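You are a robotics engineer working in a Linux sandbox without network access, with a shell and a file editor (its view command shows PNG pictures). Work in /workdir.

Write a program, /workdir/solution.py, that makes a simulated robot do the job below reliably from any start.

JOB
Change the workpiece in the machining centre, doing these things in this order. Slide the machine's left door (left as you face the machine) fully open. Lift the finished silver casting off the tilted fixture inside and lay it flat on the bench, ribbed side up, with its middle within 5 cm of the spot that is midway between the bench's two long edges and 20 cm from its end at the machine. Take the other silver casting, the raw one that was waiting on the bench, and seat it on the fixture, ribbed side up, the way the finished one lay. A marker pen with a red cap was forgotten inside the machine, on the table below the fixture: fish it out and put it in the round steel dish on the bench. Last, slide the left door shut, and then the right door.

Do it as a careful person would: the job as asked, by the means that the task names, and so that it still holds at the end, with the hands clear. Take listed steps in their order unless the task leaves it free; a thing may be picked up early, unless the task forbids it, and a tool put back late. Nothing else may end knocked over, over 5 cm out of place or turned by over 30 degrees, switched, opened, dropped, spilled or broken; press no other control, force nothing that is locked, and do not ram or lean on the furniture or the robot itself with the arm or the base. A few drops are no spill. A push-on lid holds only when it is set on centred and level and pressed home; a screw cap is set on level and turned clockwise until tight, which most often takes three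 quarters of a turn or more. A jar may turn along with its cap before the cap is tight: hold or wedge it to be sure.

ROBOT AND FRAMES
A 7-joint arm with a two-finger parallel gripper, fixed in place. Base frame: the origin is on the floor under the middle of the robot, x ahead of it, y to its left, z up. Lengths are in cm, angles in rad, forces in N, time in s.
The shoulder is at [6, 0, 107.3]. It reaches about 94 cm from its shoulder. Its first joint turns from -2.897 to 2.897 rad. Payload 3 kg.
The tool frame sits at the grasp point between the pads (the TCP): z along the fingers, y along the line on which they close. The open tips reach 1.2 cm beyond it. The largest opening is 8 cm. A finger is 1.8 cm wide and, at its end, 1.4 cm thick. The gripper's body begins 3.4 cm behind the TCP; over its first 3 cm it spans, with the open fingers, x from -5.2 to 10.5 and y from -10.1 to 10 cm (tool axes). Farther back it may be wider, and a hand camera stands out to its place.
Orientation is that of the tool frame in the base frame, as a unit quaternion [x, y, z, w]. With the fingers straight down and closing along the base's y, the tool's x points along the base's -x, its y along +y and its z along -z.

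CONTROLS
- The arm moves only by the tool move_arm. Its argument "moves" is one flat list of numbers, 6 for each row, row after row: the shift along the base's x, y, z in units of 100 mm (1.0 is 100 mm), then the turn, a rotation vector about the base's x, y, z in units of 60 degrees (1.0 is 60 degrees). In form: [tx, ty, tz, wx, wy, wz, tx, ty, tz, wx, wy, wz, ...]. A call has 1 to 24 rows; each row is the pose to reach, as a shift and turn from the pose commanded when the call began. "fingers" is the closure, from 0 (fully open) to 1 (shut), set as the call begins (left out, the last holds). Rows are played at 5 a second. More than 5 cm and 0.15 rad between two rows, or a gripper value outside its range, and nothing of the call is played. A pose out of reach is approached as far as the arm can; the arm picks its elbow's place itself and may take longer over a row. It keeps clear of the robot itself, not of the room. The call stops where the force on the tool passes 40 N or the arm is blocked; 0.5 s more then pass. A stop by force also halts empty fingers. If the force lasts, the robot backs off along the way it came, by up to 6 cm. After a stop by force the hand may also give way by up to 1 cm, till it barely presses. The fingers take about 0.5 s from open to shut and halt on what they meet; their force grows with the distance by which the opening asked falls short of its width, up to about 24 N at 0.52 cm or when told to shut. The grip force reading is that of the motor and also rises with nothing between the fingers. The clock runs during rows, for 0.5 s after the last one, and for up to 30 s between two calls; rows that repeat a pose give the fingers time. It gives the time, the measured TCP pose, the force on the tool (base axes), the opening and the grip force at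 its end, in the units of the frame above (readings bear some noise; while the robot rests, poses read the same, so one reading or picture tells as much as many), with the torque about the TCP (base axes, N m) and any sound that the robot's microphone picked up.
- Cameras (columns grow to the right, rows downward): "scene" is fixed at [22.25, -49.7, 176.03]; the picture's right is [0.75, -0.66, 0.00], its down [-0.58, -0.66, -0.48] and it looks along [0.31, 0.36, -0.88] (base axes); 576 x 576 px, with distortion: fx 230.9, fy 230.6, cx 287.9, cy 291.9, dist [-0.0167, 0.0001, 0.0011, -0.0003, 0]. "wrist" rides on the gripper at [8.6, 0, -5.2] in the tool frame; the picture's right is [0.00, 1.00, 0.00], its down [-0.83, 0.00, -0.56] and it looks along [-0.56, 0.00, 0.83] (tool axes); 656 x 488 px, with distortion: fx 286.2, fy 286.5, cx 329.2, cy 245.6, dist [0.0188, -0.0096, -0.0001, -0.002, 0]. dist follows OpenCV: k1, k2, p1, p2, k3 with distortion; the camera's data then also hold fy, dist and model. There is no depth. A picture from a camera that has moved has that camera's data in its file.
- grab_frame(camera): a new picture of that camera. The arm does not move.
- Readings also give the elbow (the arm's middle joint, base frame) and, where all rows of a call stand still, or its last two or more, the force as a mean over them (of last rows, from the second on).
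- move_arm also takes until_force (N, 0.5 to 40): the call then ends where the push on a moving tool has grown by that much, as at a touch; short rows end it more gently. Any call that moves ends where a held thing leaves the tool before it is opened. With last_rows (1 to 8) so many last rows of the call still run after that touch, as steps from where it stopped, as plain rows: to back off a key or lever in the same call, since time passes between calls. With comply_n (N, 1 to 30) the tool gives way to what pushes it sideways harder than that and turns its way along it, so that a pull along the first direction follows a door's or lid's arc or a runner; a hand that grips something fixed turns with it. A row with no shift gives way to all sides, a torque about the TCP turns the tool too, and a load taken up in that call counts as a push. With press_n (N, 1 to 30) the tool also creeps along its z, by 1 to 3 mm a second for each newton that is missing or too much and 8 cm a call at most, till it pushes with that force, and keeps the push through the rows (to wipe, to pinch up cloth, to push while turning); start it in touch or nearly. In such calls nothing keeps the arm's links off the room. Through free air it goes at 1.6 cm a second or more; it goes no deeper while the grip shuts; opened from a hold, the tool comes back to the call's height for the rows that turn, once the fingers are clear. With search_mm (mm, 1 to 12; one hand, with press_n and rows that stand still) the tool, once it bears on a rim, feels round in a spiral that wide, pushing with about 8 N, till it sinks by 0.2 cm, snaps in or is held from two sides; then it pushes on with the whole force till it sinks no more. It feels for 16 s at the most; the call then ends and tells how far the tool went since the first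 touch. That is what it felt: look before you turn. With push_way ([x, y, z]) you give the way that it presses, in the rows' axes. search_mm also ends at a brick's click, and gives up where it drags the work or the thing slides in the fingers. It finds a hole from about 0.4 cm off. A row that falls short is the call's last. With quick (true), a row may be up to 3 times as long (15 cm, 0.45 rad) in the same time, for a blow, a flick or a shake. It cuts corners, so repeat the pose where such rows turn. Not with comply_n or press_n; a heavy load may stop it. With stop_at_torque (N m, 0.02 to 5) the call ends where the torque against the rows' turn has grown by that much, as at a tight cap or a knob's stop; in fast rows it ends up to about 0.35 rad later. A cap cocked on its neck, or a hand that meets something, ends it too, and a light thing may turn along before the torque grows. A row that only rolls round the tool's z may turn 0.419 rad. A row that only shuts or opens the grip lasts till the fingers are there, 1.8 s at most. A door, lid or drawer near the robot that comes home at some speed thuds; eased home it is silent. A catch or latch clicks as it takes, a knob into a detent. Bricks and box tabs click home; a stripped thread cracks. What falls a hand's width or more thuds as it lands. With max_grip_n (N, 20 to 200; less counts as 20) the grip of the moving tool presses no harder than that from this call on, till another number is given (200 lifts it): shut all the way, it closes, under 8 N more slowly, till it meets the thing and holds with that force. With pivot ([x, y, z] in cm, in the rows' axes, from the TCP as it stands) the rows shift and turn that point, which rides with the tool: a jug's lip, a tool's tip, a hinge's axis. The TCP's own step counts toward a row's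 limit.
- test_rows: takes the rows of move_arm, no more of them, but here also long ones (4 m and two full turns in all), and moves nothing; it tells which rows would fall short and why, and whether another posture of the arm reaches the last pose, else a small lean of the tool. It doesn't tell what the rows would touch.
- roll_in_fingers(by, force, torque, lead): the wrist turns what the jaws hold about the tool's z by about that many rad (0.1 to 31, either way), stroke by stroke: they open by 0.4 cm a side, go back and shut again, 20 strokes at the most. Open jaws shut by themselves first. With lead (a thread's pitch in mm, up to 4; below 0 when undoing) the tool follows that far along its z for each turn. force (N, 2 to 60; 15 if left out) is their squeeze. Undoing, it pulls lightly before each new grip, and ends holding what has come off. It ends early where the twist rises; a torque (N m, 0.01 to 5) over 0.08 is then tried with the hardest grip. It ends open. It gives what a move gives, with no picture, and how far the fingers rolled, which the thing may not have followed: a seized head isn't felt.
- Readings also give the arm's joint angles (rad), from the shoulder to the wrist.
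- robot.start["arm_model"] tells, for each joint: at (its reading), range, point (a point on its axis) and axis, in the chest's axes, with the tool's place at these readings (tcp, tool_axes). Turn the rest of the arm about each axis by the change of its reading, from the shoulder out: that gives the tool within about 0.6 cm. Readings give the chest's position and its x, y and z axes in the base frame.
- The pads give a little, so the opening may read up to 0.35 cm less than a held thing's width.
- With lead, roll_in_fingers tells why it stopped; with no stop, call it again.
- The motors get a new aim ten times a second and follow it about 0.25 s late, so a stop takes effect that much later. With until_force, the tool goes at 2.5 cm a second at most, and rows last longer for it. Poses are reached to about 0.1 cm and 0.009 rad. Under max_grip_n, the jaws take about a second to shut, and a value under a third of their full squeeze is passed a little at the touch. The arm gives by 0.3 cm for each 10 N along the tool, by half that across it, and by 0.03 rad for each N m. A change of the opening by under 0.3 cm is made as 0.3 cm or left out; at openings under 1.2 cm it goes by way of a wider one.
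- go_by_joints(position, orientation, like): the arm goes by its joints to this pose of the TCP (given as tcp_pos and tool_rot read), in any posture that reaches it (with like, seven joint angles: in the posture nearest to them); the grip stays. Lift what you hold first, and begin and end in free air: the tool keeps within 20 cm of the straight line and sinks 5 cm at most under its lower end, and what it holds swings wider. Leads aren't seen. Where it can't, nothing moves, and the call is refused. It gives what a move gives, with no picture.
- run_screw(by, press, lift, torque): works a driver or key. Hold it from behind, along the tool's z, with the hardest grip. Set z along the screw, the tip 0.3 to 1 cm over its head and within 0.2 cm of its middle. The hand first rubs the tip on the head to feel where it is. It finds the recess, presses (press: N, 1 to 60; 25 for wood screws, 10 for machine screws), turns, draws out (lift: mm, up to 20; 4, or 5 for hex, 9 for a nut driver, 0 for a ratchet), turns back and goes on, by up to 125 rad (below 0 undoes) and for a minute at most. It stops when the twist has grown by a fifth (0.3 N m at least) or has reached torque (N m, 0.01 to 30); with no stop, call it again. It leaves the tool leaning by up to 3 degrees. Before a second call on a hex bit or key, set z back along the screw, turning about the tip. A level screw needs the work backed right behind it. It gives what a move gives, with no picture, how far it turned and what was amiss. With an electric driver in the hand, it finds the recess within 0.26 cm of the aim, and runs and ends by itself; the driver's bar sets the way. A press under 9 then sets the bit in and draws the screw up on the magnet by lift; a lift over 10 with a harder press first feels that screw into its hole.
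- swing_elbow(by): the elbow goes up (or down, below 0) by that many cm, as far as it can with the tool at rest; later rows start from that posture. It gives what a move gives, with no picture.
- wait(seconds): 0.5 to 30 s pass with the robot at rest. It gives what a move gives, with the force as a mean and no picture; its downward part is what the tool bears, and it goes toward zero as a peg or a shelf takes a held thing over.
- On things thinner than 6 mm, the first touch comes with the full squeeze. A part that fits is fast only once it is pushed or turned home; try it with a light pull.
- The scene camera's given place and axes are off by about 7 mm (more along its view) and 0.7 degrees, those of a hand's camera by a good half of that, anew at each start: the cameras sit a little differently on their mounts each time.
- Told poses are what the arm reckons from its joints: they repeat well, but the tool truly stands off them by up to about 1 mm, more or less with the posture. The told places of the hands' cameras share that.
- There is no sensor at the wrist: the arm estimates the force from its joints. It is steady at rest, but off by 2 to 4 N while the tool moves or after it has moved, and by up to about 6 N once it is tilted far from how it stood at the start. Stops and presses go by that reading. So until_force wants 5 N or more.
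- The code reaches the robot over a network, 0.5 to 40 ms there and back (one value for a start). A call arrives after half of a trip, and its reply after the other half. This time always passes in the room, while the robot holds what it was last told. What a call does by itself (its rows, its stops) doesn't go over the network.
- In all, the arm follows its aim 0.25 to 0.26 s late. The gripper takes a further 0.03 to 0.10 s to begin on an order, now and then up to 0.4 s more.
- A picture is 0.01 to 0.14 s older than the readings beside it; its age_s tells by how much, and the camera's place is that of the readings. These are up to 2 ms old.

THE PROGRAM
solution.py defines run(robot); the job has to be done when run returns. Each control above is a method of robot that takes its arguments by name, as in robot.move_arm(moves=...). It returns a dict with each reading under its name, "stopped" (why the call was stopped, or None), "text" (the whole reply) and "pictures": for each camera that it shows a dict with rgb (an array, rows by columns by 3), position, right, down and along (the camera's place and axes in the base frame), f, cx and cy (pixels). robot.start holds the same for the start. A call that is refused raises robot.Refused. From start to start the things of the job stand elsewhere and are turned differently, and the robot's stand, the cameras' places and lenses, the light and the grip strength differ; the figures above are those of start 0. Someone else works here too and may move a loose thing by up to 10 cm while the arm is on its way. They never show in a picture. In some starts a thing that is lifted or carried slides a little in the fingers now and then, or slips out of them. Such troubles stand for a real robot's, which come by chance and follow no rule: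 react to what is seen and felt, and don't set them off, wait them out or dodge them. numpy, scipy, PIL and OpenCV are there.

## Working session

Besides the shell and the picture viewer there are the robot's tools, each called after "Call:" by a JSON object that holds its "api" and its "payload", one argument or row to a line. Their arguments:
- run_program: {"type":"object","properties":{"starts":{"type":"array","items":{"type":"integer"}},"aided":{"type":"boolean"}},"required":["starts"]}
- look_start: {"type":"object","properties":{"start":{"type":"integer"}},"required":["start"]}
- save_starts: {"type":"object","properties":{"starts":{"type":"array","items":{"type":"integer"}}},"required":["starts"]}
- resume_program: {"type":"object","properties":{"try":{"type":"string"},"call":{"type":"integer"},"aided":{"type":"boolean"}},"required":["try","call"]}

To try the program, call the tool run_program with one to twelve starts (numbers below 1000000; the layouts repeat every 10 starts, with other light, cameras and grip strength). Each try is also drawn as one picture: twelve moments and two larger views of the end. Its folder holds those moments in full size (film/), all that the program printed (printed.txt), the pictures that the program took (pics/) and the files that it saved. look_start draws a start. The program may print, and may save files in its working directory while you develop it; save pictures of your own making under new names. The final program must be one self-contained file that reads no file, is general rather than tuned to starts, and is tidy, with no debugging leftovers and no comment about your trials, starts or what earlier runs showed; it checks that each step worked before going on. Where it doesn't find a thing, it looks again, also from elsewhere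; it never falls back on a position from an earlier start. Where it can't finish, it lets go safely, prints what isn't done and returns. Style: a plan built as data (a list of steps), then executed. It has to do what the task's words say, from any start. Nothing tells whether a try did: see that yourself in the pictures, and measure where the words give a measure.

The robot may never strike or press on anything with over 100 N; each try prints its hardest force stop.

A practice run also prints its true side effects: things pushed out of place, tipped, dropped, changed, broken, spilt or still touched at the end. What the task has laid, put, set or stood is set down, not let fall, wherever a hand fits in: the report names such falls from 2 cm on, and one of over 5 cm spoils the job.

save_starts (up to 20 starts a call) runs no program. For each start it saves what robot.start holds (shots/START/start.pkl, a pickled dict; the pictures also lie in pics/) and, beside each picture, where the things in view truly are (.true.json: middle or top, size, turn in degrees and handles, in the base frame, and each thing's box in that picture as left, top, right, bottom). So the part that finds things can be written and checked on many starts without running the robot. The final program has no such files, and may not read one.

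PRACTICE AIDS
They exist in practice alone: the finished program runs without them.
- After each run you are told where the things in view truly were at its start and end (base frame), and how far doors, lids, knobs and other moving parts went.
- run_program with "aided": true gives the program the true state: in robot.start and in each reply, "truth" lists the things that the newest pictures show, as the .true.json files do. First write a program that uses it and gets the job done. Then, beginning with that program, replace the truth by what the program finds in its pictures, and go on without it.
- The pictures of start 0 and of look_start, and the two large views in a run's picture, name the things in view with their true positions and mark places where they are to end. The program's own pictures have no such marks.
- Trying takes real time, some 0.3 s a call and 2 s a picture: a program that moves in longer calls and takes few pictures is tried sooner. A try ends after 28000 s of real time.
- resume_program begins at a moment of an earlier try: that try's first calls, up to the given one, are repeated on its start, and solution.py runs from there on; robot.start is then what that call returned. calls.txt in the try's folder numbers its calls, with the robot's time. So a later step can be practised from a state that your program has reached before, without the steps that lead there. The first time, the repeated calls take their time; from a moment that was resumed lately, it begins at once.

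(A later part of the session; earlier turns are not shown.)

```bash
cd /workdir; cat src/c_casting.py; cat src/e_bench.py
```

```text
# --------------------------------------------------------------- the casting
# Its frame lies at the middle of its bounding box, with z out of the ribbed side.

HALF_THICKNESS = 1.5
BORE = (-1.91, -0.98)
OUTLINE = np.array([
    (-2.36, 16.16), (-0.34, 16.16), (0.66, 12.03), (8.39, 6.01), (13.44, 4.88), (17.89, -2.76),
    (17.87, -6.44), (14.95, -8.42), (8.07, -9.96), (8.07, -13.93), (3.6, -16.25), (-0.86, -16.25),
    (-2.65, -12.58), (-8.69, -7.59), (-13.75, -4.96), (-17.86, -4.55)])
BOLT_HOLES = [
    (-1.23, 14.82), (-0.02, 10.83), (4.09, 7.83), (7.9, 4.75), (12.59, 3.73), (16.6, -4.35),
    (14.9, -7.04), (7.0, -9.27), (6.7, -13.17), (3.11, -10.79), (-1.52, -11.81), (-7.74, -6.71),
    (-15.87, -3.61), (-11.36, 2.0), (-6.43, 8.81), (8.91, -3.96)]
BORE_RINGS = [(3.9, 1.45), (5.01, 1.48), (7.89, 1.08), (8.41, 0.88)]  # radius, z
CUPS = [  # x, y, z, radii
    (12.31, -0.96, 1.26, (2.78, 3.3)), (1.08, -14.02, 1.31, (1.02, 1.64)),
    (-0.71, -10.48, 0.65, (0.53, 1.02))]
SPOKES = 17.25 + 45 * np.arange(8)
RIBS = [  # from, to, z, half width
    ((6.0, -5.16), (15.5, -4.97), 1.03, 0.27), ((6.0, -7.02), (13.5, -7.31), 0.42, 0.15),
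    ((4.15, -8.31), (5.03, -14.31), 0.84, 0.15),
    *[(BORE + 5.3 * toward(a)[:2], BORE + 7.2 * toward(a)[:2], 0.62, 0.15)
      for a in SPOKES]]
POCKETS = [(*(BORE + 6.45 * toward(a)[:2]), 1.55) for a in SPOKES + 22.5]  # between the spokes


def wall_edges(a, b, z, offsets, spacing):
    a, b = np.append(a, z), np.append(b, z)
    normal = np.cross([0, 0, 1.0], unit(b - a))
    return [line(a + d * normal, b + d * normal, spacing) for d in offsets]


def casting_shape(spacing):
    parts = [circle(*BORE, z, r, spacing) for r, z in BORE_RINGS]
    parts += [circle(x, y, 1.24, r, spacing * 0.6) for x, y in BOLT_HOLES for r in (0.34, 0.91)]
    parts += [circle(x, y, z, r, spacing) for x, y, z, radii in CUPS for r in radii]
    for a, b in zip(OUTLINE, np.roll(OUTLINE, -1, axis=0)):
        parts += wall_edges(a, b, 1.21, (0, -0.65), spacing)
    for a, b, z, half in RIBS:
        parts += wall_edges(a, b, z, (-half, half), spacing)
    return np.vstack(parts)


CASTING = casting_shape(0.45)
CASTING_SPARSE = CASTING[::4]
BORE_ONLY = np.vstack([circle(0, 0, z, r, 1.5) for r, z in BORE_RINGS])
FROM_BORE = shift(-BORE[0], -BORE[1])
RIM = np.vstack([line((*a, 0), (*b, 0), 1.0)[:, :3]
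                 for a, b in zip(OUTLINE, np.roll(OUTLINE, -1, axis=0))])


def settle_casting(view, T):
    """Fit the casting from a pose that is within a few millimetres."""
    pixels = view.scale(T[:3, 3])
    return fit_pose(view, CASTING, T, [max(2.0, k * pixels) for k in (0.35, 0.25, 0.15, 0.12)])


def best_casting(view, poses, expected, blur):
    """Climb from the poses that the picture bears out best, and fit the casting from the top."""
    shape, chance = view.thinned(expected, CASTING), np.random.default_rng(0)
    for blur in np.maximum(blur / np.array([1, 1.5, 2, 3]), 1.0):
        best = poses[np.argsort(-view.match(poses, shape, blur))[:30]]
        spread = blur / view.scale(expected[:3, 3]) * np.repeat([0.75, 0.1], 3)
        poses = combine(best, [np.eye(4), *map(twist, chance.normal(size=(80, 6)) * spread)])
    best = poses[np.argsort(-view.match(poses, shape, blur))[:4]]
    return max((settle_casting(view, T) for T in best), key=lambda fit: fit[1])


def search_casting(view, middle, reach, tilt, yaws, others=()):
    """The casting within reach of a place, found by its bore and then its turn, and a score."""
    lean = turn("x", tilt)
    area = span(-reach, reach, 0.6)
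    places = pose(middle) @ shifts(area, area, [apply(lean, [*BORE, 0])[2]])
    slopes = np.arange(yaws[0] + 10, yaws[-1], 20) if tilt else [0]
    scores = np.max([view.match(places @ turn("z", a) @ lean, BORE_ONLY, 1.5) for a in slopes], 0)
    bores = places[peaks((scores * away_from(places, others)).reshape(len(area), -1), 8)]
    poses = combine(bores, turns("z", yaws), lean @ FROM_BORE)
    found = []
    for T in poses[np.argsort(-view.match(poses, CASTING_SPARSE, 1.5))[:5]]:
        near = span(-0.6, 0.6, 0.3)
        close = combine(pose(T[:3, 3]), shifts(near, near), turns("z", span(-2, 2, 1)),
                        pose([0, 0, 0], T[:3, :3]))
        scores = view.match(close, CASTING, 0.7)
        found.append((close[scores.argmax()], scores.max()))
    return max(found, key=lambda fit: fit[1])


def casting_near(view, T, reach):
    """The casting within about reach cm of a pose, and twice as many degrees."""
    near, tilts = span(-reach, reach, reach / 4), span(-2 * reach, 2 * reach, 2 * reach)
    poses = combine(T, shifts(near, near, near[::2]), turns("z", tilts), turns("x", tilts))
    return best_casting(view, poses, T, reach / 6 * view.scale(T[:3, 3]))


def casting_in_fingers(view, tool, held):
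    """The casting in the grip, where it may have swung, sunk or slid along its ring."""
    swings = combine(turns("y", span(-24, 24, 3)),
                     shifts(span(-0.4, 0.4, 0.2), [0], span(-0.3, 1.2, 0.3)))
    along_ring = combine(inverse(FROM_BORE), turns("z", span(-15, 15, 2)), FROM_BORE)
    poses = combine(tool, swings, held, along_ring)
    below_camera = ((view.place[:3, 3] - poses[:, :3, 3]) * poses[:, :3, 2]).sum(axis=1) > 4
    return best_casting(view, poses[below_camera], tool @ held, 6.0)

# ------------------------------------------------- the bench, the dish, the pen
# The bench's frame lies on its top, at the middle of its end at the machine, with x off that end.

BENCH_TOP, BENCH_WIDTH = 72.0, 76.0
BENCH_FROM_MACHINE = shift(-13.0, 66.0, BENCH_TOP)  # the middle of the area searched for it
SPOT = np.array([-20.0, 0.0, HALF_THICKNESS])
DISH_RADIUS, DISH_HEIGHT = 7.45, 4.2
DISH = np.vstack([circle(0, 0, DISH_HEIGHT, DISH_RADIUS, 0.8), circle(0, 0, 1.2, 6.45, 1.6)])
ON_SWARF = (0, 0, DISH_HEIGHT + 0.4)  # where a pen lies on what is in the dish
PEN_LENGTH, PEN_RADIUS, END_RADIUS = 13.5, 0.9, 0.84
CAP_MIDDLE, PLUG = 4.35, -6.45  # a pen's red parts; its frame lies at its middle, x toward its cap


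def patch(along, across):
    return np.array(list(itertools.product(along, across)))


CAP, BARREL = span(2.3, 6.4, 0.82), span(-5.6, 1.5, 1.18)
PEN_PATCHES = [  # 0 for red or 1 for white, weight, places along and across the pen
    (0, 0.5, patch(CAP, (-0.55, 0, 0.55))),
    (0, 0.5, patch([PLUG], (-0.4, 0, 0.4))),
    (0, -0.5, patch(CAP, (-1.35, 1.35))),
    (0, -0.5, patch((-7.2, -5.6, 1.5, 7.2), (-0.4, 0, 0.4))),
    (1, 0.4, patch(BARREL, (-0.55, 0, 0.55))),
    (1, -0.4, patch(BARREL, (-1.35, 1.35)))]


def find_bench(view, guess):
    """The bench's frame from its end and its two long edges, and the weakest one's score."""
    half = BENCH_WIDTH / 2
    edges = [line((0, -half, 0), (0, half, 0), 2.5), line((0, -half, 0), (-50, -half, 0), 1.7),
             line((0, half, 0), (-50, half, 0), 1.7)]
    for reach, angle, blur in ((16, 8, 3.0), (1.6, 1.0, 1.0)):
        near = span(-reach, reach, reach / 16)
        poses = combine(guess, shifts(near, near), turns("z", span(-angle, angle, angle / 5)))
        guess = poses[view.match(poses, np.vstack(edges), blur).argmax()]
    return guess, min(view.match(guess[None], edge, 1.0)[0] for edge in edges)


def dish_near(view, T):
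    """The dish within a centimetre of a pose, and its score."""
    near = span(-1, 1, 0.1)
    poses = combine(T, shifts(near, near))
    scores = view.match(poses, DISH, max(0.7, 0.1 * view.scale(T[:3, 3])))
    return poses[scores.argmax()], scores.max()


def find_dish(view, bench, castings):
    """The dish anywhere on the bench's nearer half, and its score."""
    xs, ys = span(-70, 0, 0.5), span(-BENCH_WIDTH / 2, BENCH_WIDTH / 2, 0.5)
    poses = combine(bench, shifts(xs, ys))
    scores = (view.match(poses, DISH, 2.0) * away_from(poses, castings)).reshape(len(xs), len(ys))
    return max((dish_near(view, T) for T in poses[peaks(scores, 4)]), key=lambda fit: fit[1])


def room_beside(casting, others, dish):
    """The least distance on the bench from a casting to other castings and to the dish."""
    outline = np.float32(apply(casting, RIM)[:, :2])
    points = [(p, 0.0) for T in others for p in apply(T, RIM[::2])] + [(dish[:3, 3], DISH_RADIUS)]
    return min(-cv2.pointPolygonTest(outline, tuple(p[:2]), True) - r for p, r in points)


def pen_colours(view):
    """How red and how white each pixel is."""
    rgb = cv2.GaussianBlur(view.rgb, (0, 0), 0.8)
    red = (rgb[..., 0] - rgb[..., 1:].max(axis=2)) / (rgb[..., 0] + 15)
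    return np.clip(red * 2.5 - 0.25, 0, 1), np.log(rgb.min(axis=2) + 12)


def best_pen(view, poses):
    """The one of the poses at which the picture looks most like the pen, and its score."""
    colours = pen_colours(view)
    middle, along = poses[:, None, :3, 3], poses[:, None, :3, 0]
    sight = middle - view.place[:3, 3]
    across = unit(np.cross(along, sight))
    facing, receding = np.cross(along, across), np.sign((along * sight).sum(axis=2, keepdims=True))
    scores = np.zeros((2, len(poses)))
    for colour, weight, places in PEN_PATCHES:
        x, y = places[:, :1], places[:, 1:]
        bulge = np.sqrt(np.maximum(END_RADIUS ** 2 - y ** 2, 0))
        z = np.where(x * receding < -PEN_LENGTH / 2, -bulge, bulge)  # the near end shows its face
        pixels = view.project(middle + x * along + y * across + z * facing)
        pixels = np.clip(pixels, 0, np.array(view.grey.shape[::-1]) - 1)
        scores[colour] += weight * view.sample(colours[colour], pixels).mean(axis=1)
    total = scores[0] + np.minimum(scores[1], scores[0])
    return poses[total.argmax()], total.max()


def find_pen(view, height):
    """The pen lying level at a height, from the red patches in a picture."""
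    red = np.uint8(pen_colours(view)[0] > 0.5) * view.free
    _, _, stats, middles = cv2.connectedComponentsWithStats(red)
    spots = [pose(view.cast(p, height)) for p in middles[1:][stats[1:, cv2.CC_STAT_AREA] > 20]]
    if not spots:
        return None, 0.0
    near = span(-1, 1, 0.5)
    T, _ = best_pen(view, combine(spots, shifts(near, near), turns("z", span(0, 355, 5)),
                                  shifts((-CAP_MIDDLE, -PLUG), [0])))
    near = span(-0.6, 0.6, 0.1)
    return best_pen(view, combine(T, shifts(near, near), turns("z", span(-6, 6, 1))))


def pen_in_fingers(view, tool, held):
    """The pen in the grip, which may have swung or slid, from the red end that faces the camera."""
    expected = tool @ held
    axis = expected[:3, 0] * np.sign(expected[:3, 0] @ view.place[:3, 2])
    red = np.uint8(pen_colours(view)[0] > 0.5)
    red[:, np.abs(np.arange(red.shape[1]) - view.middle[0]) > 130] = 0
    _, size, _, pixel = cv2.minMaxLoc(cv2.distanceTransform(red, cv2.DIST_L2, 5))
    if size < 15 or axis @ unit(tool[:3, 3] - view.place[:3, 3]) < 0.96:
        return expected
    end = apply(view.place, np.append(pixel - view.middle, view.focal[0]) * END_RADIUS / size)
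    pinch = expected[:3, 3] + axis * (axis @ (tool - expected)[:3, 3])
    along = unit(pinch - end + axis * max(0, 3 - axis @ (pinch - end)))
    swing = Rotation.from_rotvec(np.cross(axis, along)).as_matrix()
    return pose(end + PEN_LENGTH / 2 * along, swing @ expected[:3, :3])
```

Call:
{"api": "resume_program", "payload": {
  "try": "039_start21",
  "call": 75
}}

```text
start 21: the program ran to its end; ended at 279 s after 59 calls; force stops 0; side effects: none; picture: runs/057_start21/film.png
truly, at the start (base frame, cm): left machine door middle [62.4, 6.1, 145.3], slid to 0.0 (shut 0.0, open 44.8); timing cover casting middle [78.7, -37.8, 125.5], turned -135.0 degrees; robot bench top [36.4, 105.0, 72.0], turned -135.0 degrees; raw timing cover middle [26.0, 75.9, 73.5], turned -49.0 degrees; fixture seat top [79.3, -38.6, 124.3], turned -135.0 degrees; marker pen middle [55.6, -36.8, 92.9], turned -2.0 degrees; chip dish middle [47.4, 34.7, 74.1], turned -135.0 degrees; right machine door middle [-8.3, -64.7, 145.3], slid to 44.8 (shut 0.0, open 44.8)
truly, at the end (base frame, cm): left machine door middle [94.1, 37.7, 145.3], slid to 44.8 (shut 0.0, open 44.8); timing cover casting middle [60.3, 60.6, 73.5], turned -112.0 degrees; raw timing cover middle [26.5, 77.0, 73.5], turned -33.0 degrees; fixture seat top [79.3, -38.6, 124.3], turned -135.0 degrees; marker pen middle [55.6, -36.8, 92.9], turned -2.0 degrees; chip dish middle [47.4, 34.7, 74.1], turned -135.0 degrees; right machine door middle [-8.3, -64.7, 145.3], slid to 44.8 (shut 0.0, open 44.8); plug gauge middle [7.1, 107.5, 77.7], turned -45.0 degrees
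truly, parts that move: left machine door slides from 0 (shut) to 448 (open) mm: 0 at the start, 0 to 448 on the way, 448 at the end; right machine door slides from 0 (shut) to 448 (open) mm: 448 at the start, 448 to 448 on the way, 448 at the end; front fixture clamp turns from 0 (shut) to 72 (open) degrees: 72 at the start, 72 to 72 on the way, 72 at the end; front piston rod slides from 0 (shut) to 13 (open) mm: 13.3 at the start, 13.3 to 13.3 on the way, 13.3 at the end; right fixture clamp turns from 0 (shut) to 72 (open) degrees: 72 at the start, 72 to 72 on the way, 72 at the end; tilting fixture turns from 0 (shut) to 35 (open) degrees: 35 at the start, 35 to 35 on the way, 35 at the end; left fixture clamp turns from 0 (shut) to 72 (open) degrees: 72 at the start, 72 to 72 on the way, 72 at the end; right piston rod slides from 0 (shut) to 13 (open) mm: 13.3 at the start, 13.3 to 13.3 on the way, 13.3 at the end
0.5 lifted 1.29 22.2 [ 2.53 -1.39  1.41] [-0.35  0.29 -1.7 ]
0.5 shaken 1.29 22.9 [ 2.51 -1.42  1.43] [-0.36  0.31 -1.72]
0.8 stopped in row 19: the held thing left the tool; the commanded pose is now the measured one
1.1 stopped in row 15: the held thing left the tool; the commanded pose is now the measured one
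```

```bash
cd /workdir; cat dev/t43.py; python3 dev/t43.py 2>&1 | tail -60; grep -h "held: tcp" runs/0[3-5]*/log.txt | awk '{print}' | sed 's/.*casting \[//' | awk '{gsub(/\]/,""); print $3}' | sort -n | awk '{b=int($1*10); c[b]++} END{for(k in c) print k/10, c[k]}' | sort -n
```

```text
import re,glob,sys
for f in sorted(glob.glob('/workdir/runs/0[2-5]*/log.txt')):
    ev=[];last=None;t0=None;tot=0;n=0;lastt=0
    for l in open(f):
        m=re.match(r'\s+#(\d+) (\w+) +t=(\S+) \[(.*?)\] F \[(.*?)\] w (\S+) (\S+)',l)
        if not m: continue
        t,w,g=float(m[3]),float(m[6]),float(m[7]); z=float(m[4].split(',')[2])
        hold=0.9<w<1.4 and g>8
        if hold and t0 is None: t0=t; n+=1; last=w
        if t0 is not None:
            if 'eld thing' in l: ev.append('OUT(n%d +%.0fs z%.0f)'%(n,t-t0,z))
            elif hold and last-w>0.09: ev.append('w%.2f(n%d +%.0fs z%.0f)'%(w,n,t-t0,z))
            if hold: last=w
            else: tot+=t-t0; t0=None
    if n: print(f.split('/')[-2],'carries',n,'%.0fs'%tot,' '.join(ev))
020_start10 carries 2 84s 
020_start12 carries 2 85s 
020_start13 carries 3 70s OUT(n1 +21s z112) OUT(n3 +24s z135)
020_start15 carries 3 108s 
020_start6 carries 2 85s 
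020_start8 carries 2 87s 
029_start0 carries 2 85s 
029_start15 carries 2 83s 
029_start16 carries 2 84s 
029_start17 carries 2 86s 
029_start19 carries 2 55s OUT(n2 +17s z132)
029_start8 carries 2 87s w1.18(n2 +20s z135)
030_start13 carries 2 102s 
030_start19 carries 2 105s w1.21(n2 +22s z119)
034_start19 carries 25 1181s w1.21(n1 +14s z144) w1.08(n1 +35s z85) w1.15(n2 +31s z144) w1.21(n3 +22s z119) w1.21(n4 +36s z133) w1.24(n5 +18s z135) w1.21(n6 +31s z144) w1.15(n10 +31s z144) w1.15(n11 +19s z135) w1.12(n12 +20s z119) OUT(n14 +8s z85) w1.12(n16 +23s z119) OUT(n18 +33s z88) w1.08(n19 +8s z85) w1.08(n20 +17s z135) w1.18(n21 +20s z118) w1.21(n22 +22s z118) w1.15(n23 +24s z135) w1.24(n24 +22s z118) w1.08(n24 +26s z102) w1.12(n25 +20s z118)
035_start19 carries 3 24s 
037_start13 carries 1 36s 
038_start13 carries 1 38s 
039_start20 carries 2 104s w1.21(n1 +13s z144) w1.10(n1 +18s z135)
039_start21 carries 2 103s 
039_start22 carries 2 96s 
039_start23 carries 2 101s 
039_start24 carries 2 104s 
039_start25 carries 2 105s 
039_start26 carries 2 97s 
039_start27 carries 2 106s 
039_start28 carries 2 106s 
039_start29 carries 2 103s 
055_start100 carries 2 104s 
055_start101 carries 2 101s w1.18(n1 +38s z84) w1.10(n2 +37s z133)
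055_start107 carries 4 112s OUT(n2 +3s z77) OUT(n3 +4s z78) w1.09(n4 +18s z102)
055_start109 carries 2 102s w1.10(n2 +50s z126)
056_start100 carries 4 75s w1.08(n1 +4s z90) OUT(n1 +19s z93) OUT(n3 +14s z100)
057_start21 carries 3 29s OUT(n2 +4s z78) OUT(n3 +4s z78)
0.7 2
0.8 25
0.9 98
1 33
1.1 30
1.2 2
1.3 2
1.4 6
1.5 7
1.6 2
1.7 1
```

```bash
cd /workdir; for f in runs/0[3-5]*/log.txt; do if grep -q "held: tcp in casting \[.* 1\.[4-9]" $f; then echo $f; grep -n "held: tcp\|eld thing\|^==\|^!!" $f | grep -v "== \(find\|open\|shut\|put\)" | cut -c1-150 | head -40; fi; done | head -150
```

```text
runs/030_start19/log.txt
49:== lay the finished casting on the bench | call 36
74:    held: tcp in casting [ 2.51 -1.4   0.94] [-1.3  -3.44 -1.28]
94:    held: tcp in casting [ 2.52 -1.42  1.53] [-1.01  0.43 -2.11]
111:== seat the raw casting on the fixture | call 74
136:    held: tcp in casting [ 2.51 -1.38  0.92] [-0.33  0.22 -0.98]
151:    held: tcp in casting [ 2.46 -1.6   1.14] [ 0.2  -0.12 -5.03]
159:    held: tcp in casting [ 2.44 -1.75  1.13] [-2.2  -4.32 -9.32]
165:    held: tcp in casting [ 2.41 -1.73  1.11] [-2.34 -4.53 -9.48]
173:    held: tcp in casting [ 2.41 -1.75  1.13] [-2.37 -4.73 -9.63]
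322:!! The job is done.
runs/034_start19/log.txt
1:== back | call 120
27:    held: tcp in casting [ 2.51 -1.38  0.99] [-1.33 -3.17 -0.92]
46:    held: tcp in casting [ 2.42 -1.89  1.52] [-2.1  -1.55 -9.32]
57:== seat the raw casting on the fixture | call 154
80:    held: tcp in casting [ 2.5  -1.35  0.9 ] [-0.37  0.36 -0.73]
94:    held: tcp in casting [ 2.5  -1.47  1.09] [ 0.13 -0.07 -2.88]
102:    held: tcp in casting [ 2.37 -1.8   1.09] [-0.67 -0.58 -9.49]
108:    held: tcp in casting [ 2.38 -1.77  1.04] [-0.92 -1.13 -9.4 ]
116:    held: tcp in casting [ 2.39 -1.82  1.12] [-1.03 -1.54 -9.39]
128:== back | call 197
154:    held: tcp in casting [ 2.54 -1.34  0.96] [-1.04 -2.88 -0.93]
173:    held: tcp in casting [ 2.43 -1.93  1.58] [-2.1  -1.64 -9.13]
184:== seat the raw casting on the fixture | call 231
207:    held: tcp in casting [ 2.5  -1.37  0.9 ] [-0.29  0.32 -1.39]
221:    held: tcp in casting [ 2.5  -1.37  0.93] [ 0.1   0.27 -1.4 ]
229:    held: tcp in casting [ 2.41 -1.66  1.09] [-0.23 -0.24 -7.82]
235:    held: tcp in casting [ 2.39 -1.67  1.05] [-0.32 -0.48 -9.44]
243:    held: tcp in casting [ 2.4  -1.67  1.06] [-0.7  -0.65 -9.4 ]
256:== back | call 274
282:    held: tcp in casting [ 2.53 -1.38  0.99] [-1.32 -3.24 -0.87]
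301:    held: tcp in casting [ 2.41 -1.79  1.25] [-0.9   3.96 -7.38]
312:== seat the raw casting on the fixture | call 308
335:    held: tcp in casting [ 2.5  -1.42  0.89] [-0.3   0.15 -1.23]
349:    held: tcp in casting [ 2.53 -1.38  0.94] [ 0.09  0.28 -1.32]
357:    held: tcp in casting [ 2.44 -1.65  0.92] [-0.31 -0.56 -6.9 ]
363:    held: tcp in casting [ 2.44 -1.67  0.9 ] [-0.36 -0.75 -7.47]
371:    held: tcp in casting [ 2.41 -1.68  0.9 ] [-0.4  -1.2  -7.75]
383:== back | call 351
409:    held: tcp in casting [ 2.52 -1.37  1.  ] [-1.28 -3.35 -1.13]
428:    held: tcp in casting [ 2.49 -1.52  1.  ] [-0.35  0.47 -3.01]
439:== seat the raw casting on the fixture | call 385
462:    held: tcp in casting [ 2.5  -1.42  0.92] [-0.34  0.37 -1.34]
476:    held: tcp in casting [ 2.53 -1.39  0.95] [ 0.14  0.28 -1.35]
484:    held: tcp in casting [ 2.52 -1.43  0.92] [-0.41 -0.05 -2.02]
490:    held: tcp in casting [ 2.49 -1.42  0.92] [-0.44 -0.5  -2.39]
498:    held: tcp in casting [ 2.48 -1.43  0.9 ] [-0.65 -0.69 -2.22]
510:== back | call 428
536:    held: tcp in casting [ 2.52 -1.36  0.99] [-1.01 -2.5  -1.09]
555:    held: tcp in casting [ 2.49 -1.35  1.04] [-0.67 -0.82 -0.45]
566:== seat the raw casting on the fixture | call 462
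runs/039_start27/log.txt
50:== lay the finished casting on the bench | call 37
75:    held: tcp in casting [ 2.55 -1.38  0.93] [-0.34 -1.01 -0.67]
95:    held: tcp in casting [ 2.48 -1.6   1.14] [-0.24  1.43 -4.56]
111:== seat the raw casting on the fixture | call 75
136:    held: tcp in casting [ 2.52 -1.46  0.95] [-0.1  -0.03 -2.09]
151:    held: tcp in casting [ 2.51 -1.49  0.91] [ 0.06 -0.17 -2.15]
159:    held: tcp in casting [ 2.53 -1.46  0.9 ] [-0.22  0.02 -2.4 ]
165:    held: tcp in casting [ 2.52 -1.47  0.92] [-0.3  -0.01 -2.44]
173:    held: tcp in casting [ 2.53 -1.48  0.95] [-0.33 -0.2  -2.54]
292:!! The job is done.
runs/057_start21/log.txt
22:    held: tcp in casting [ 2.53 -1.39  1.41] [-0.35  0.29 -1.7 ]
23:!! 0.5 lifted 1.29 22.2 [ 2.53 -1.39  1.41] [-0.35  0.29 -1.7 ]
31:    held: tcp in casting [ 2.51 -1.42  1.43] [-0.36  0.31 -1.72]
32:!! 0.5 shaken 1.29 22.9 [ 2.51 -1.42  1.43] [-0.36  0.31 -1.72]
54:  #40 move_ t=241.1 [26.55, 73.02, 78.18] F [-0.7, -1.0, -0.2] w 0.0 17.3 q [ 0.9  1.2  0.7  1.1 -0.8  1.1 -2.2] el [-37.  15. 112.] row 19: the he
55:!! 0.8 stopped in row 19: the held thing left the tool; the commanded pose is now the measured one
76:  #57 move_ t=275.8 [27.22, 73.81, 77.94] F [-1.0, -0.4, 1.6] w 0.0 17.3 q [ 0.9  1.3  0.8  1.  -0.8  1.1 -2.3] el [-37.  15. 111.] row 15: the hel
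77:!! 1.1 stopped in row 15: the held thing left the tool; the commanded pose is now the measured one
```

```bash
cd /workdir; cat dev/pl.sh; sed -n '/== lay the fin/,/== put the pen/p' runs/055_start100/log.txt | cut -c1-110
```

```text
#!/bin/bash
grep -vE 'picture| wait ' /workdir/runs/$1/log.txt | sed -E 's/ q \[[^]]*\] el \[[^]]*\]//; s/ move_//; s/ +/ /g; s/truth: marker//' | cut -c1-130 | sed -n "${2:-1},${3:-60}p"
== lay the finished casting on the bench | call 41
  #42 move_ t=82.2 [33.02, 42.92, 125.89] F [0.2, 1.8, 0.8] w 2.64 0.0 q [ 0.7 -0.2  0.2  1.9  0.   1.4  0.3] 
  #43 move_ t=85.5 [39.09, 29.02, 130.43] F [0.3, 1.4, 1.2] w 2.64 0.0 q [ 0.8 -0.4 -0.1  1.9 -0.   1.6 -1.2] 
  #44 move_ t=88.8 [45.22, 15.14, 135.01] F [-1.0, 1.3, 1.0] w 2.64 0.0 q [ 0.9 -0.4 -0.4  1.7 -0.2  1.8 -2.6]
  #45 go_by t=90.3 [45.17, 15.16, 134.98] F [0.2, 0.9, 1.1] w 2.64 0.0 q [ 0.4 -0.3 -0.   1.7 -0.   1.8 -2.8] 
  #46 move_ t=93.4 [50.68, -6.37, 133.43] F [0.2, 1.4, 0.4] w 2.64 0.1 q [ 0.1 -0.6 -0.1  2.1 -0.5  1.2 -2.1] 
  #47 move_ t=97.1 [71.89, -34.54, 133.35] F [0.0, 2.2, 0.3] w 2.64 0.2 q [-0.1  0.4 -0.4  1.2 -0.   1.1 -2.7]
  #48 wait t=98.1 [71.89, -34.53, 133.33] F [-0.3, 2.8, 0.3] w 2.64 0.1 q [-0.1  0.4 -0.4  1.2 -0.   1.1 -2.7]
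  #49 picture
    > survey T[38.12 -8.88  0.  ] yaw -44.8 tilt 0.0 | [ 0.24  0.13 -0.17  0.   -0.   -0.  ] | 0.69
  #50 wait t=102.1 [71.89, -34.53, 133.32] F [-0.2, 2.9, 0.4] w 2.64 0.1 q [-0.1  0.4 -0.4  1.2 -0.   1.1 -2.7
  #51 picture
    > casting_near T[ 78.71 -37.82 125.54] yaw -134.8 tilt 35.0 | 0.68
  #52 move_ t=105.4 [74.67, -37.38, 127.74] F [0.4, 2.2, 0.8] w 2.64 0.1 q [-0.2  0.5 -0.4  1.2  0.   1.  -2.8
  #53 wait t=106.4 [74.65, -37.37, 127.77] F [0.5, 2.4, 0.6] w 2.64 0.0 q [-0.2  0.5 -0.4  1.2  0.   1.  -2.8]
  #54 picture
    > casting_near T[ 78.69 -37.82 125.55] yaw -134.8 tilt 35.0 | 0.73
  #55 move_ t=109.0 [74.72, -37.44, 127.46] F [2.0, 0.8, 2.1] w 2.64 0.1 q [-0.2  0.5 -0.4  1.2  0.   1.  -2.8
  #56 move_ t=113.5 [75.7, -38.49, 125.46] F [-1.1, 2.9, 2.1] w 2.64 0.0 q [-0.2  0.5 -0.4  1.1  0.   0.9 -2.8
  #57 move_ t=114.8 [75.73, -38.47, 125.49] F [-0.2, 3.2, 1.3] w 1.3 29.7 q [-0.2  0.5 -0.4  1.1  0.   0.9 -2.
  #58 move_ t=119.1 [73.76, -36.44, 130.28] F [0.7, 2.1, -12.9] w 1.28 29.4 q [-0.2  0.4 -0.4  1.1  0.   1.  -
  #59 wait t=120.1 [73.76, -36.44, 130.26] F [0.9, 2.1, -13.0] w 1.28 30.2 q [-0.2  0.4 -0.4  1.1  0.   1.  -2
  #60 picture
    > casting_in_fingers T[ 76.75 -35.83 130.12] yaw -131.2 tilt 33.7 | 0.74
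    held: tcp in casting [ 2.44 -1.53  1.03] [-0.09 -1.04 -4.43]
  #61 move_ t=122.8 [71.74, -34.37, 133.48] F [-0.3, -0.4, -11.7] w 1.28 29.9 q [-0.1  0.3 -0.4  1.2 -0.   1. 
  #62 move_ t=126.1 [66.96, -25.09, 138.7] F [1.3, 3.0, -11.4] w 1.25 29.9 q [ 0.2  0.1 -0.4  1.5 -1.   1.2 -2
  #63 move_ t=129.6 [62.15, -15.87, 144.09] F [1.8, 1.8, -9.0] w 1.17 30.0 q [ 0.4 -0.  -0.3  1.7 -1.7  1.6 -3
  #64 move_ t=134.1 [45.09, 15.23, 134.95] F [1.0, 5.5, -12.9] w 1.17 29.8 q [ 0.7 -0.5  0.1  2.3 -1.6  1.8 -2
    > landing T[60.42 60.77 73.5 ] yaw -111.8 tilt 0.0
  #65 move_ t=138.6 [41.45, 41.31, 112.06] F [2.9, 3.2, -11.2] w 1.14 29.6 q [ 0.9  0.2  0.4  2.2 -1.6  1.8 -2
  #66 move_ t=142.1 [58.15, 59.13, 101.95] F [3.1, 4.4, -10.7] w 1.08 30.0 q [ 1.   1.   0.2  1.2 -1.9  1.7 -2
  #67 move_ t=146.0 [58.03, 59.0, 93.21] F [0.9, 4.0, -11.4] w 1.08 29.9 q [ 0.7  1.   0.6  1.2 -1.4  1.4 -1.9
  #68 move_ t=150.6 [58.14, 59.16, 84.67] F [1.5, -0.9, -11.1] w 1.08 29.5 q [ 0.5  1.2  0.8  0.9 -0.8  1.2 -1
  #69 wait t=151.6 [58.14, 59.16, 84.63] F [1.8, -0.1, -11.0] w 1.08 30.1 q [ 0.5  1.2  0.8  0.9 -0.8  1.2 -1.
  #70 picture
    > casting_in_fingers T[60.77 60.85 83.6 ] yaw -106.5 tilt 0.9 | 0.76
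    held: tcp in casting [ 2.36 -2.02  1.07] [-0.16 -0.09 -9.72]
    > landing T[60.42 60.77 73.5 ] yaw -111.8 tilt 0.0
  #71 move_ t=154.3 [57.61, 59.32, 84.59] F [1.2, 1.4, -11.0] w 1.08 30.5 q [ 0.5  1.2  0.8  0.9 -0.8  1.2 -1.
  #72 move_ t=156.4 [57.69, 59.35, 77.02] F [1.9, 1.1, -11.9] w 1.08 29.7 q [ 0.5  1.4  0.7  0.8 -0.8  1.2 -1.
  #73 move_ t=160.2 [57.72, 59.43, 74.65] F [2.4, 3.3, 1.4] w 1.08 30.3 q [ 0.6  1.4  0.7  0.8 -0.8  1.1 -1.4]
  #74 move_ t=162.8 [57.52, 59.28, 74.66] F [0.8, 1.1, 1.4] w 2.57 0.2 q [ 0.5  1.4  0.7  0.8 -0.8  1.1 -1.4] 
  #75 move_ t=164.8 [57.71, 59.32, 76.96] F [2.2, 0.9, 0.2] w 2.57 0.1 q [ 0.5  1.4  0.7  0.8 -0.8  1.2 -1.4] 
  #76 move_ t=166.8 [57.65, 59.34, 88.58] F [0.6, 2.4, 0.4] w 2.57 0.1 q [ 0.5  1.2  0.8  0.9 -0.7  1.3 -1.4] 
  #77 move_ t=171.0 [51.84, 51.18, 105.07] F [0.2, 1.7, 0.7] w 2.57 0.1 q [ 0.2  0.5  0.8  1.7 -0.4  1.   0.2]
  #78 wait t=172.0 [51.83, 51.19, 105.05] F [-0.5, 1.3, 0.4] w 2.57 0.1 q [ 0.2  0.5  0.8  1.7 -0.4  1.   0.2]
  #79 picture
    > search_casting T[60.45 60.65 73.5 ] yaw -112.0 tilt 0.0 | 0.59
    > casting_near T[60.41 60.75 73.48] yaw -112.1 tilt 0.3 | 0.79
== seat the raw casting on the fixture | call 79
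  #80 move_ t=176.2 [16.78, 57.65, 105.07] F [2.4, 0.5, 0.3] w 2.57 0.0 q [ 0.3  0.1  1.1  2.1 -0.2  0.9  0.1]
  #81 wait t=177.3 [16.8, 57.65, 105.07] F [2.3, 0.4, 0.3] w 2.57 0.0 q [ 0.3  0.1  1.1  2.1 -0.2  0.9  0.1] e
  #82 picture
    > search_casting T[19.17 70.05 73.5 ] yaw -135.0 tilt 0.0 | 0.61
    > casting_near T[19.13 70.13 73.48] yaw -134.8 tilt 0.1 | 0.73
  #83 move_ t=179.5 [16.8, 57.65, 105.07] F [2.4, 0.4, 0.5] w 2.57 0.0 q [ 0.3  0.1  1.1  2.1 -0.2  0.9  0.1] 
  #84 move_ t=182.4 [16.22, 69.31, 83.37] F [0.4, 3.4, 1.7] w 2.57 0.0 q [ 0.8  1.   0.8  1.5 -0.8  1.  -0.4] 
  #85 wait t=183.4 [16.25, 69.31, 83.4] F [0.4, 3.3, 1.5] w 2.57 0.0 q [ 0.8  1.   0.8  1.5 -0.8  1.  -0.4] el
  #86 picture
    > casting_near T[19.09 70.1  73.55] yaw -134.7 tilt 0.1 | 0.70
  #87 move_ t=186.8 [16.32, 69.32, 77.24] F [2.0, 0.4, 1.5] w 2.57 0.0 q [ 0.8  1.1  0.7  1.5 -0.8  0.9 -0.4] 
  #88 wait t=187.8 [16.33, 69.31, 77.25] F [2.0, 0.3, 1.4] w 2.57 0.1 q [ 0.8  1.1  0.7  1.5 -0.8  0.9 -0.4] e
  #89 picture
    > casting_near T[19.06 70.11 73.56] yaw -134.8 tilt 0.1 | 0.69
  #90 move_ t=190.4 [16.29, 69.3, 76.87] F [0.8, 0.8, 0.8] w 2.57 0.1 q [ 0.8  1.1  0.7  1.5 -0.8  0.9 -0.4] e
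  #91 move_ t=194.9 [16.3, 69.31, 74.45] F [-0.3, 0.3, 2.8] w 2.57 0.0 q [ 0.9  1.1  0.7  1.5 -0.9  0.9 -0.4] 
  #92 move_ t=196.2 [16.31, 69.3, 74.46] F [0.9, 2.1, 2.3] w 1.3 30.0 q [ 0.9  1.1  0.7  1.5 -0.9  0.9 -0.4] e
  #93 move_ t=200.5 [16.23, 69.28, 78.25] F [0.0, 0.4, -12.2] w 1.3 30.0 q [ 0.8  1.   0.7  1.5 -0.8  0.9 -0.4
  #94 wait t=201.5 [16.23, 69.28, 78.24] F [0.2, 0.3, -12.2] w 1.3 30.3 q [ 0.8  1.   0.7  1.5 -0.8  0.9 -0.4]
  #95 picture
    > casting_in_fingers T[18.98 70.12 77.36] yaw -133.5 tilt 0.3 | 0.68
    held: tcp in casting [ 2.49 -1.42  0.9 ] [ 0.01  0.27 -1.46]
  #96 move_ t=204.4 [16.22, 69.26, 85.31] F [0.1, 1.2, -11.5] w 1.3 29.7 q [ 0.8  0.9  0.8  1.5 -0.8  1.  -0.4
  #97 move_ t=209.1 [16.25, 69.29, 93.65] F [1.5, 2.6, -12.2] w 1.28 30.2 q [ 1.1  0.7  0.7  1.6 -1.4  1.3 -1.
  #98 move_ t=214.1 [16.27, 69.32, 102.0] F [1.3, 4.2, -11.5] w 1.3 30.5 q [ 1.4  0.7  0.4  1.6 -1.9  1.8 -2.4
  #99 move_ t=218.8 [41.41, 41.35, 112.01] F [2.4, 6.1, -11.6] w 1.3 30.0 q [ 1.1  0.2  0.2  2.2 -1.6  1.8 -2.
  #100 move_ t=223.1 [45.15, 15.14, 134.97] F [2.0, 3.3, -10.5] w 1.3 30.0 q [ 0.8 -0.5  0.1  2.3 -1.6  1.8 -2
  #101 wait t=224.1 [45.16, 15.16, 134.96] F [2.1, 3.3, -10.3] w 1.3 29.2 q [ 0.8 -0.5  0.1  2.3 -1.6  1.8 -2.
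  #102 picture
    > casting_in_fingers T[ 46.79  14.94 132.45] yaw 84.5 tilt 83.0 | 0.72
    held: tcp in casting [ 2.49 -1.44  0.88] [ 0.12  0.09 -1.38]
  #103 move_ t=229.6 [62.15, -15.88, 144.05] F [2.3, 2.6, -10.5] w 1.3 30.3 q [ 0.4 -0.  -0.3  1.7 -1.7  1.6 -
  #104 move_ t=234.8 [71.83, -34.42, 133.28] F [0.1, 3.0, -12.4] w 1.28 29.7 q [-0.1  0.4 -0.5  1.2  0.   1.1 
  #105 wait t=235.8 [71.83, -34.5, 133.31] F [-1.5, 2.4, -12.7] w 1.28 29.8 q [-0.1  0.4 -0.5  1.2  0.   1.1 -
  #106 picture
    > casting_in_fingers T[ 74.8  -33.92 133.36] yaw -134.6 tilt 34.9 | 0.73
    held: tcp in casting [ 2.5  -1.44  0.92] [-0.    0.22 -1.76]
  #107 move_ t=239.7 [73.73, -36.32, 129.71] F [-0.3, 1.0, -12.6] w 1.28 30.3 q [-0.1  0.4 -0.5  1.2  0.1  1. 
  #108 wait t=240.7 [73.75, -36.34, 129.67] F [-0.2, 1.0, -12.9] w 1.28 30.1 q [-0.1  0.4 -0.5  1.2  0.1  1.  
  #109 picture
    > casting_in_fingers T[ 76.68 -35.73 129.75] yaw -134.6 tilt 35.2 | 0.72
    held: tcp in casting [ 2.49 -1.41  0.89] [-0.05  0.22 -1.7 ]
  #110 move_ t=243.2 [73.96, -36.62, 129.1] F [-0.3, 1.8, -12.4] w 1.28 29.7 q [-0.1  0.4 -0.5  1.2  0.1  1.  
  #111 move_ t=247.3 [75.79, -38.43, 125.52] F [-8.4, 10.7, -2.3] w 1.28 29.9 q [-0.2  0.5 -0.5  1.1  0.1  0.9
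  #112 wait t=248.3 [75.79, -38.43, 125.52] F [-7.9, 9.6, -3.5] w 1.3 30.2 q [-0.2  0.5 -0.5  1.1  0.1  0.9 -2
  #113 picture
    > casting_in_fingers T[ 78.75 -37.84 125.57] yaw -134.8 tilt 35.0 | 0.72
    held: tcp in casting [ 2.51 -1.41  0.92] [-0.25 -0.03 -1.79]
  #114 move_ t=252.2 [75.76, -38.45, 125.48] F [0.7, 2.0, 1.1] w 2.6 0.1 q [-0.2  0.5 -0.5  1.1  0.1  0.9 -2.8
  #115 move_ t=254.3 [74.81, -37.54, 127.27] F [1.6, 0.8, -1.1] w 2.6 0.0 q [-0.1  0.5 -0.5  1.1  0.1  1.  -2.
  #116 move_ t=256.2 [72.13, -34.82, 132.78] F [1.1, 1.2, -0.4] w 2.6 0.1 q [-0.1  0.4 -0.5  1.2  0.   1.1 -2.
  #117 move_ t=259.9 [50.74, -6.64, 132.71] F [0.9, 1.7, -2.0] w 2.6 0.0 q [ 0.2 -0.6 -0.1  2.1 -0.6  1.2 -2.1
  #118 move_ t=263.0 [45.16, 15.21, 135.03] F [0.4, -0.1, 0.1] w 2.6 0.2 q [ 0.5 -0.3 -0.1  1.7 -0.   1.8 -2.7
  #119 move_ t=267.6 [39.01, -9.82, 142.92] F [1.8, 2.3, -0.1] w 2.6 0.0 q [ 0.  -0.7 -0.2  1.9  0.   1.6 -1.4
  #120 move_ t=272.1 [33.0, -34.67, 151.01] F [0.1, 4.1, 0.5] w 2.6 0.0 q [-0.3 -0.4 -0.6  1.5  0.5  1.6 -0.2]
  #121 wait t=273.1 [32.99, -34.66, 151.01] F [0.2, 3.9, 0.6] w 2.6 0.1 q [-0.3 -0.4 -0.6  1.5  0.5  1.6 -0.2]
  #122 picture
    > search_casting T[ 78.84 -37.94 125.5 ] yaw -134.8 tilt 35.0 | 0.58
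    > casting_near T[ 78.72 -37.81 125.58] yaw -134.9 tilt 35.1 | 0.69
== put the pen in the dish | call 122
```

```bash
cd /workdir; grep -l "truth: chip dish" runs/*/log.txt | head; grep -h "truth: chip dish" runs/*/log.txt | head; echo; grep -c "truth: raw" runs/0[2-3]*/log.txt | tr '\n' ' '; echo; grep -h "find_dish\|dish_near" runs/0[3-5]*/log.txt | awk '{print $3,$4}' | sed 's/T\[//' | awk '{printf "%.0f %.0f\n",$1,$2}' | sort | uniq -c
```

```text
runs/012_start0/log.txt
runs/016_start1/log.txt
runs/020_start13/log.txt
runs/029_start19/log.txt
runs/029_start8/log.txt
      truth: chip dish [45.9, 34.2, 76.9] -107.0 41
      truth: chip dish [46.5, 36.1, 74.1] -107.0 0
      truth: chip dish [47.3, 34.7, 74.2] -135.0 1
      truth: chip dish [47.0, 41.6, 74.9] -138.0 12
      truth: chip dish [46.9, 41.8, 75.0] -137.0 14
      truth: chip dish [47.4, 41.4, 74.1] -135.0 0
      truth: chip dish [42.8, 36.3, 74.1] -129.0 0
      truth: chip dish [47.3, 34.7, 74.2] -135.0 1

runs/020_start10/log.txt:9 runs/020_start12/log.txt:10 runs/020_start13/log.txt:8 runs/020_start15/log.txt:9 runs/020_start6/log.txt:10 runs/020_start8/log.txt:9 runs/022_start13/log.txt:0 runs/023_start13/log.txt:0 runs/024_start13/log.txt:0 runs/025_start13/log.txt:0 runs/026_start13/log.txt:0 runs/027_start13/log.txt:0 runs/028_start13/log.txt:0 runs/029_start0/log.txt:9 runs/029_start15/log.txt:9 runs/029_start16/log.txt:10 runs/029_start17/log.txt:9 runs/029_start19/log.txt:5 runs/029_start8/log.txt:9 runs/030_start13/log.txt:12 runs/030_start19/log.txt:11 runs/031_start19/log.txt:0 runs/032_start19/log.txt:0 runs/033_start15/log.txt:0 runs/034_start19/log.txt:271 runs/035_start19/log.txt:9 runs/036_start19/log.txt:0 runs/037_start13/log.txt:16 runs/038_start13/log.txt:10 runs/039_start20/log.txt:11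 runs/039_start21/log.txt:11 runs/039_start22/log.txt:11 runs/039_start23/log.txt:12 runs/039_start24/log.txt:11 runs/039_start25/log.txt:11 runs/039_start26/log.txt:13 runs/039_start27/log.txt:11 runs/039_start28/log.txt:11 runs/039_start29/log.txt:11 
     41 47 35
     24 47 42
      1 48 34
      2 48 35
      3 48 42
```

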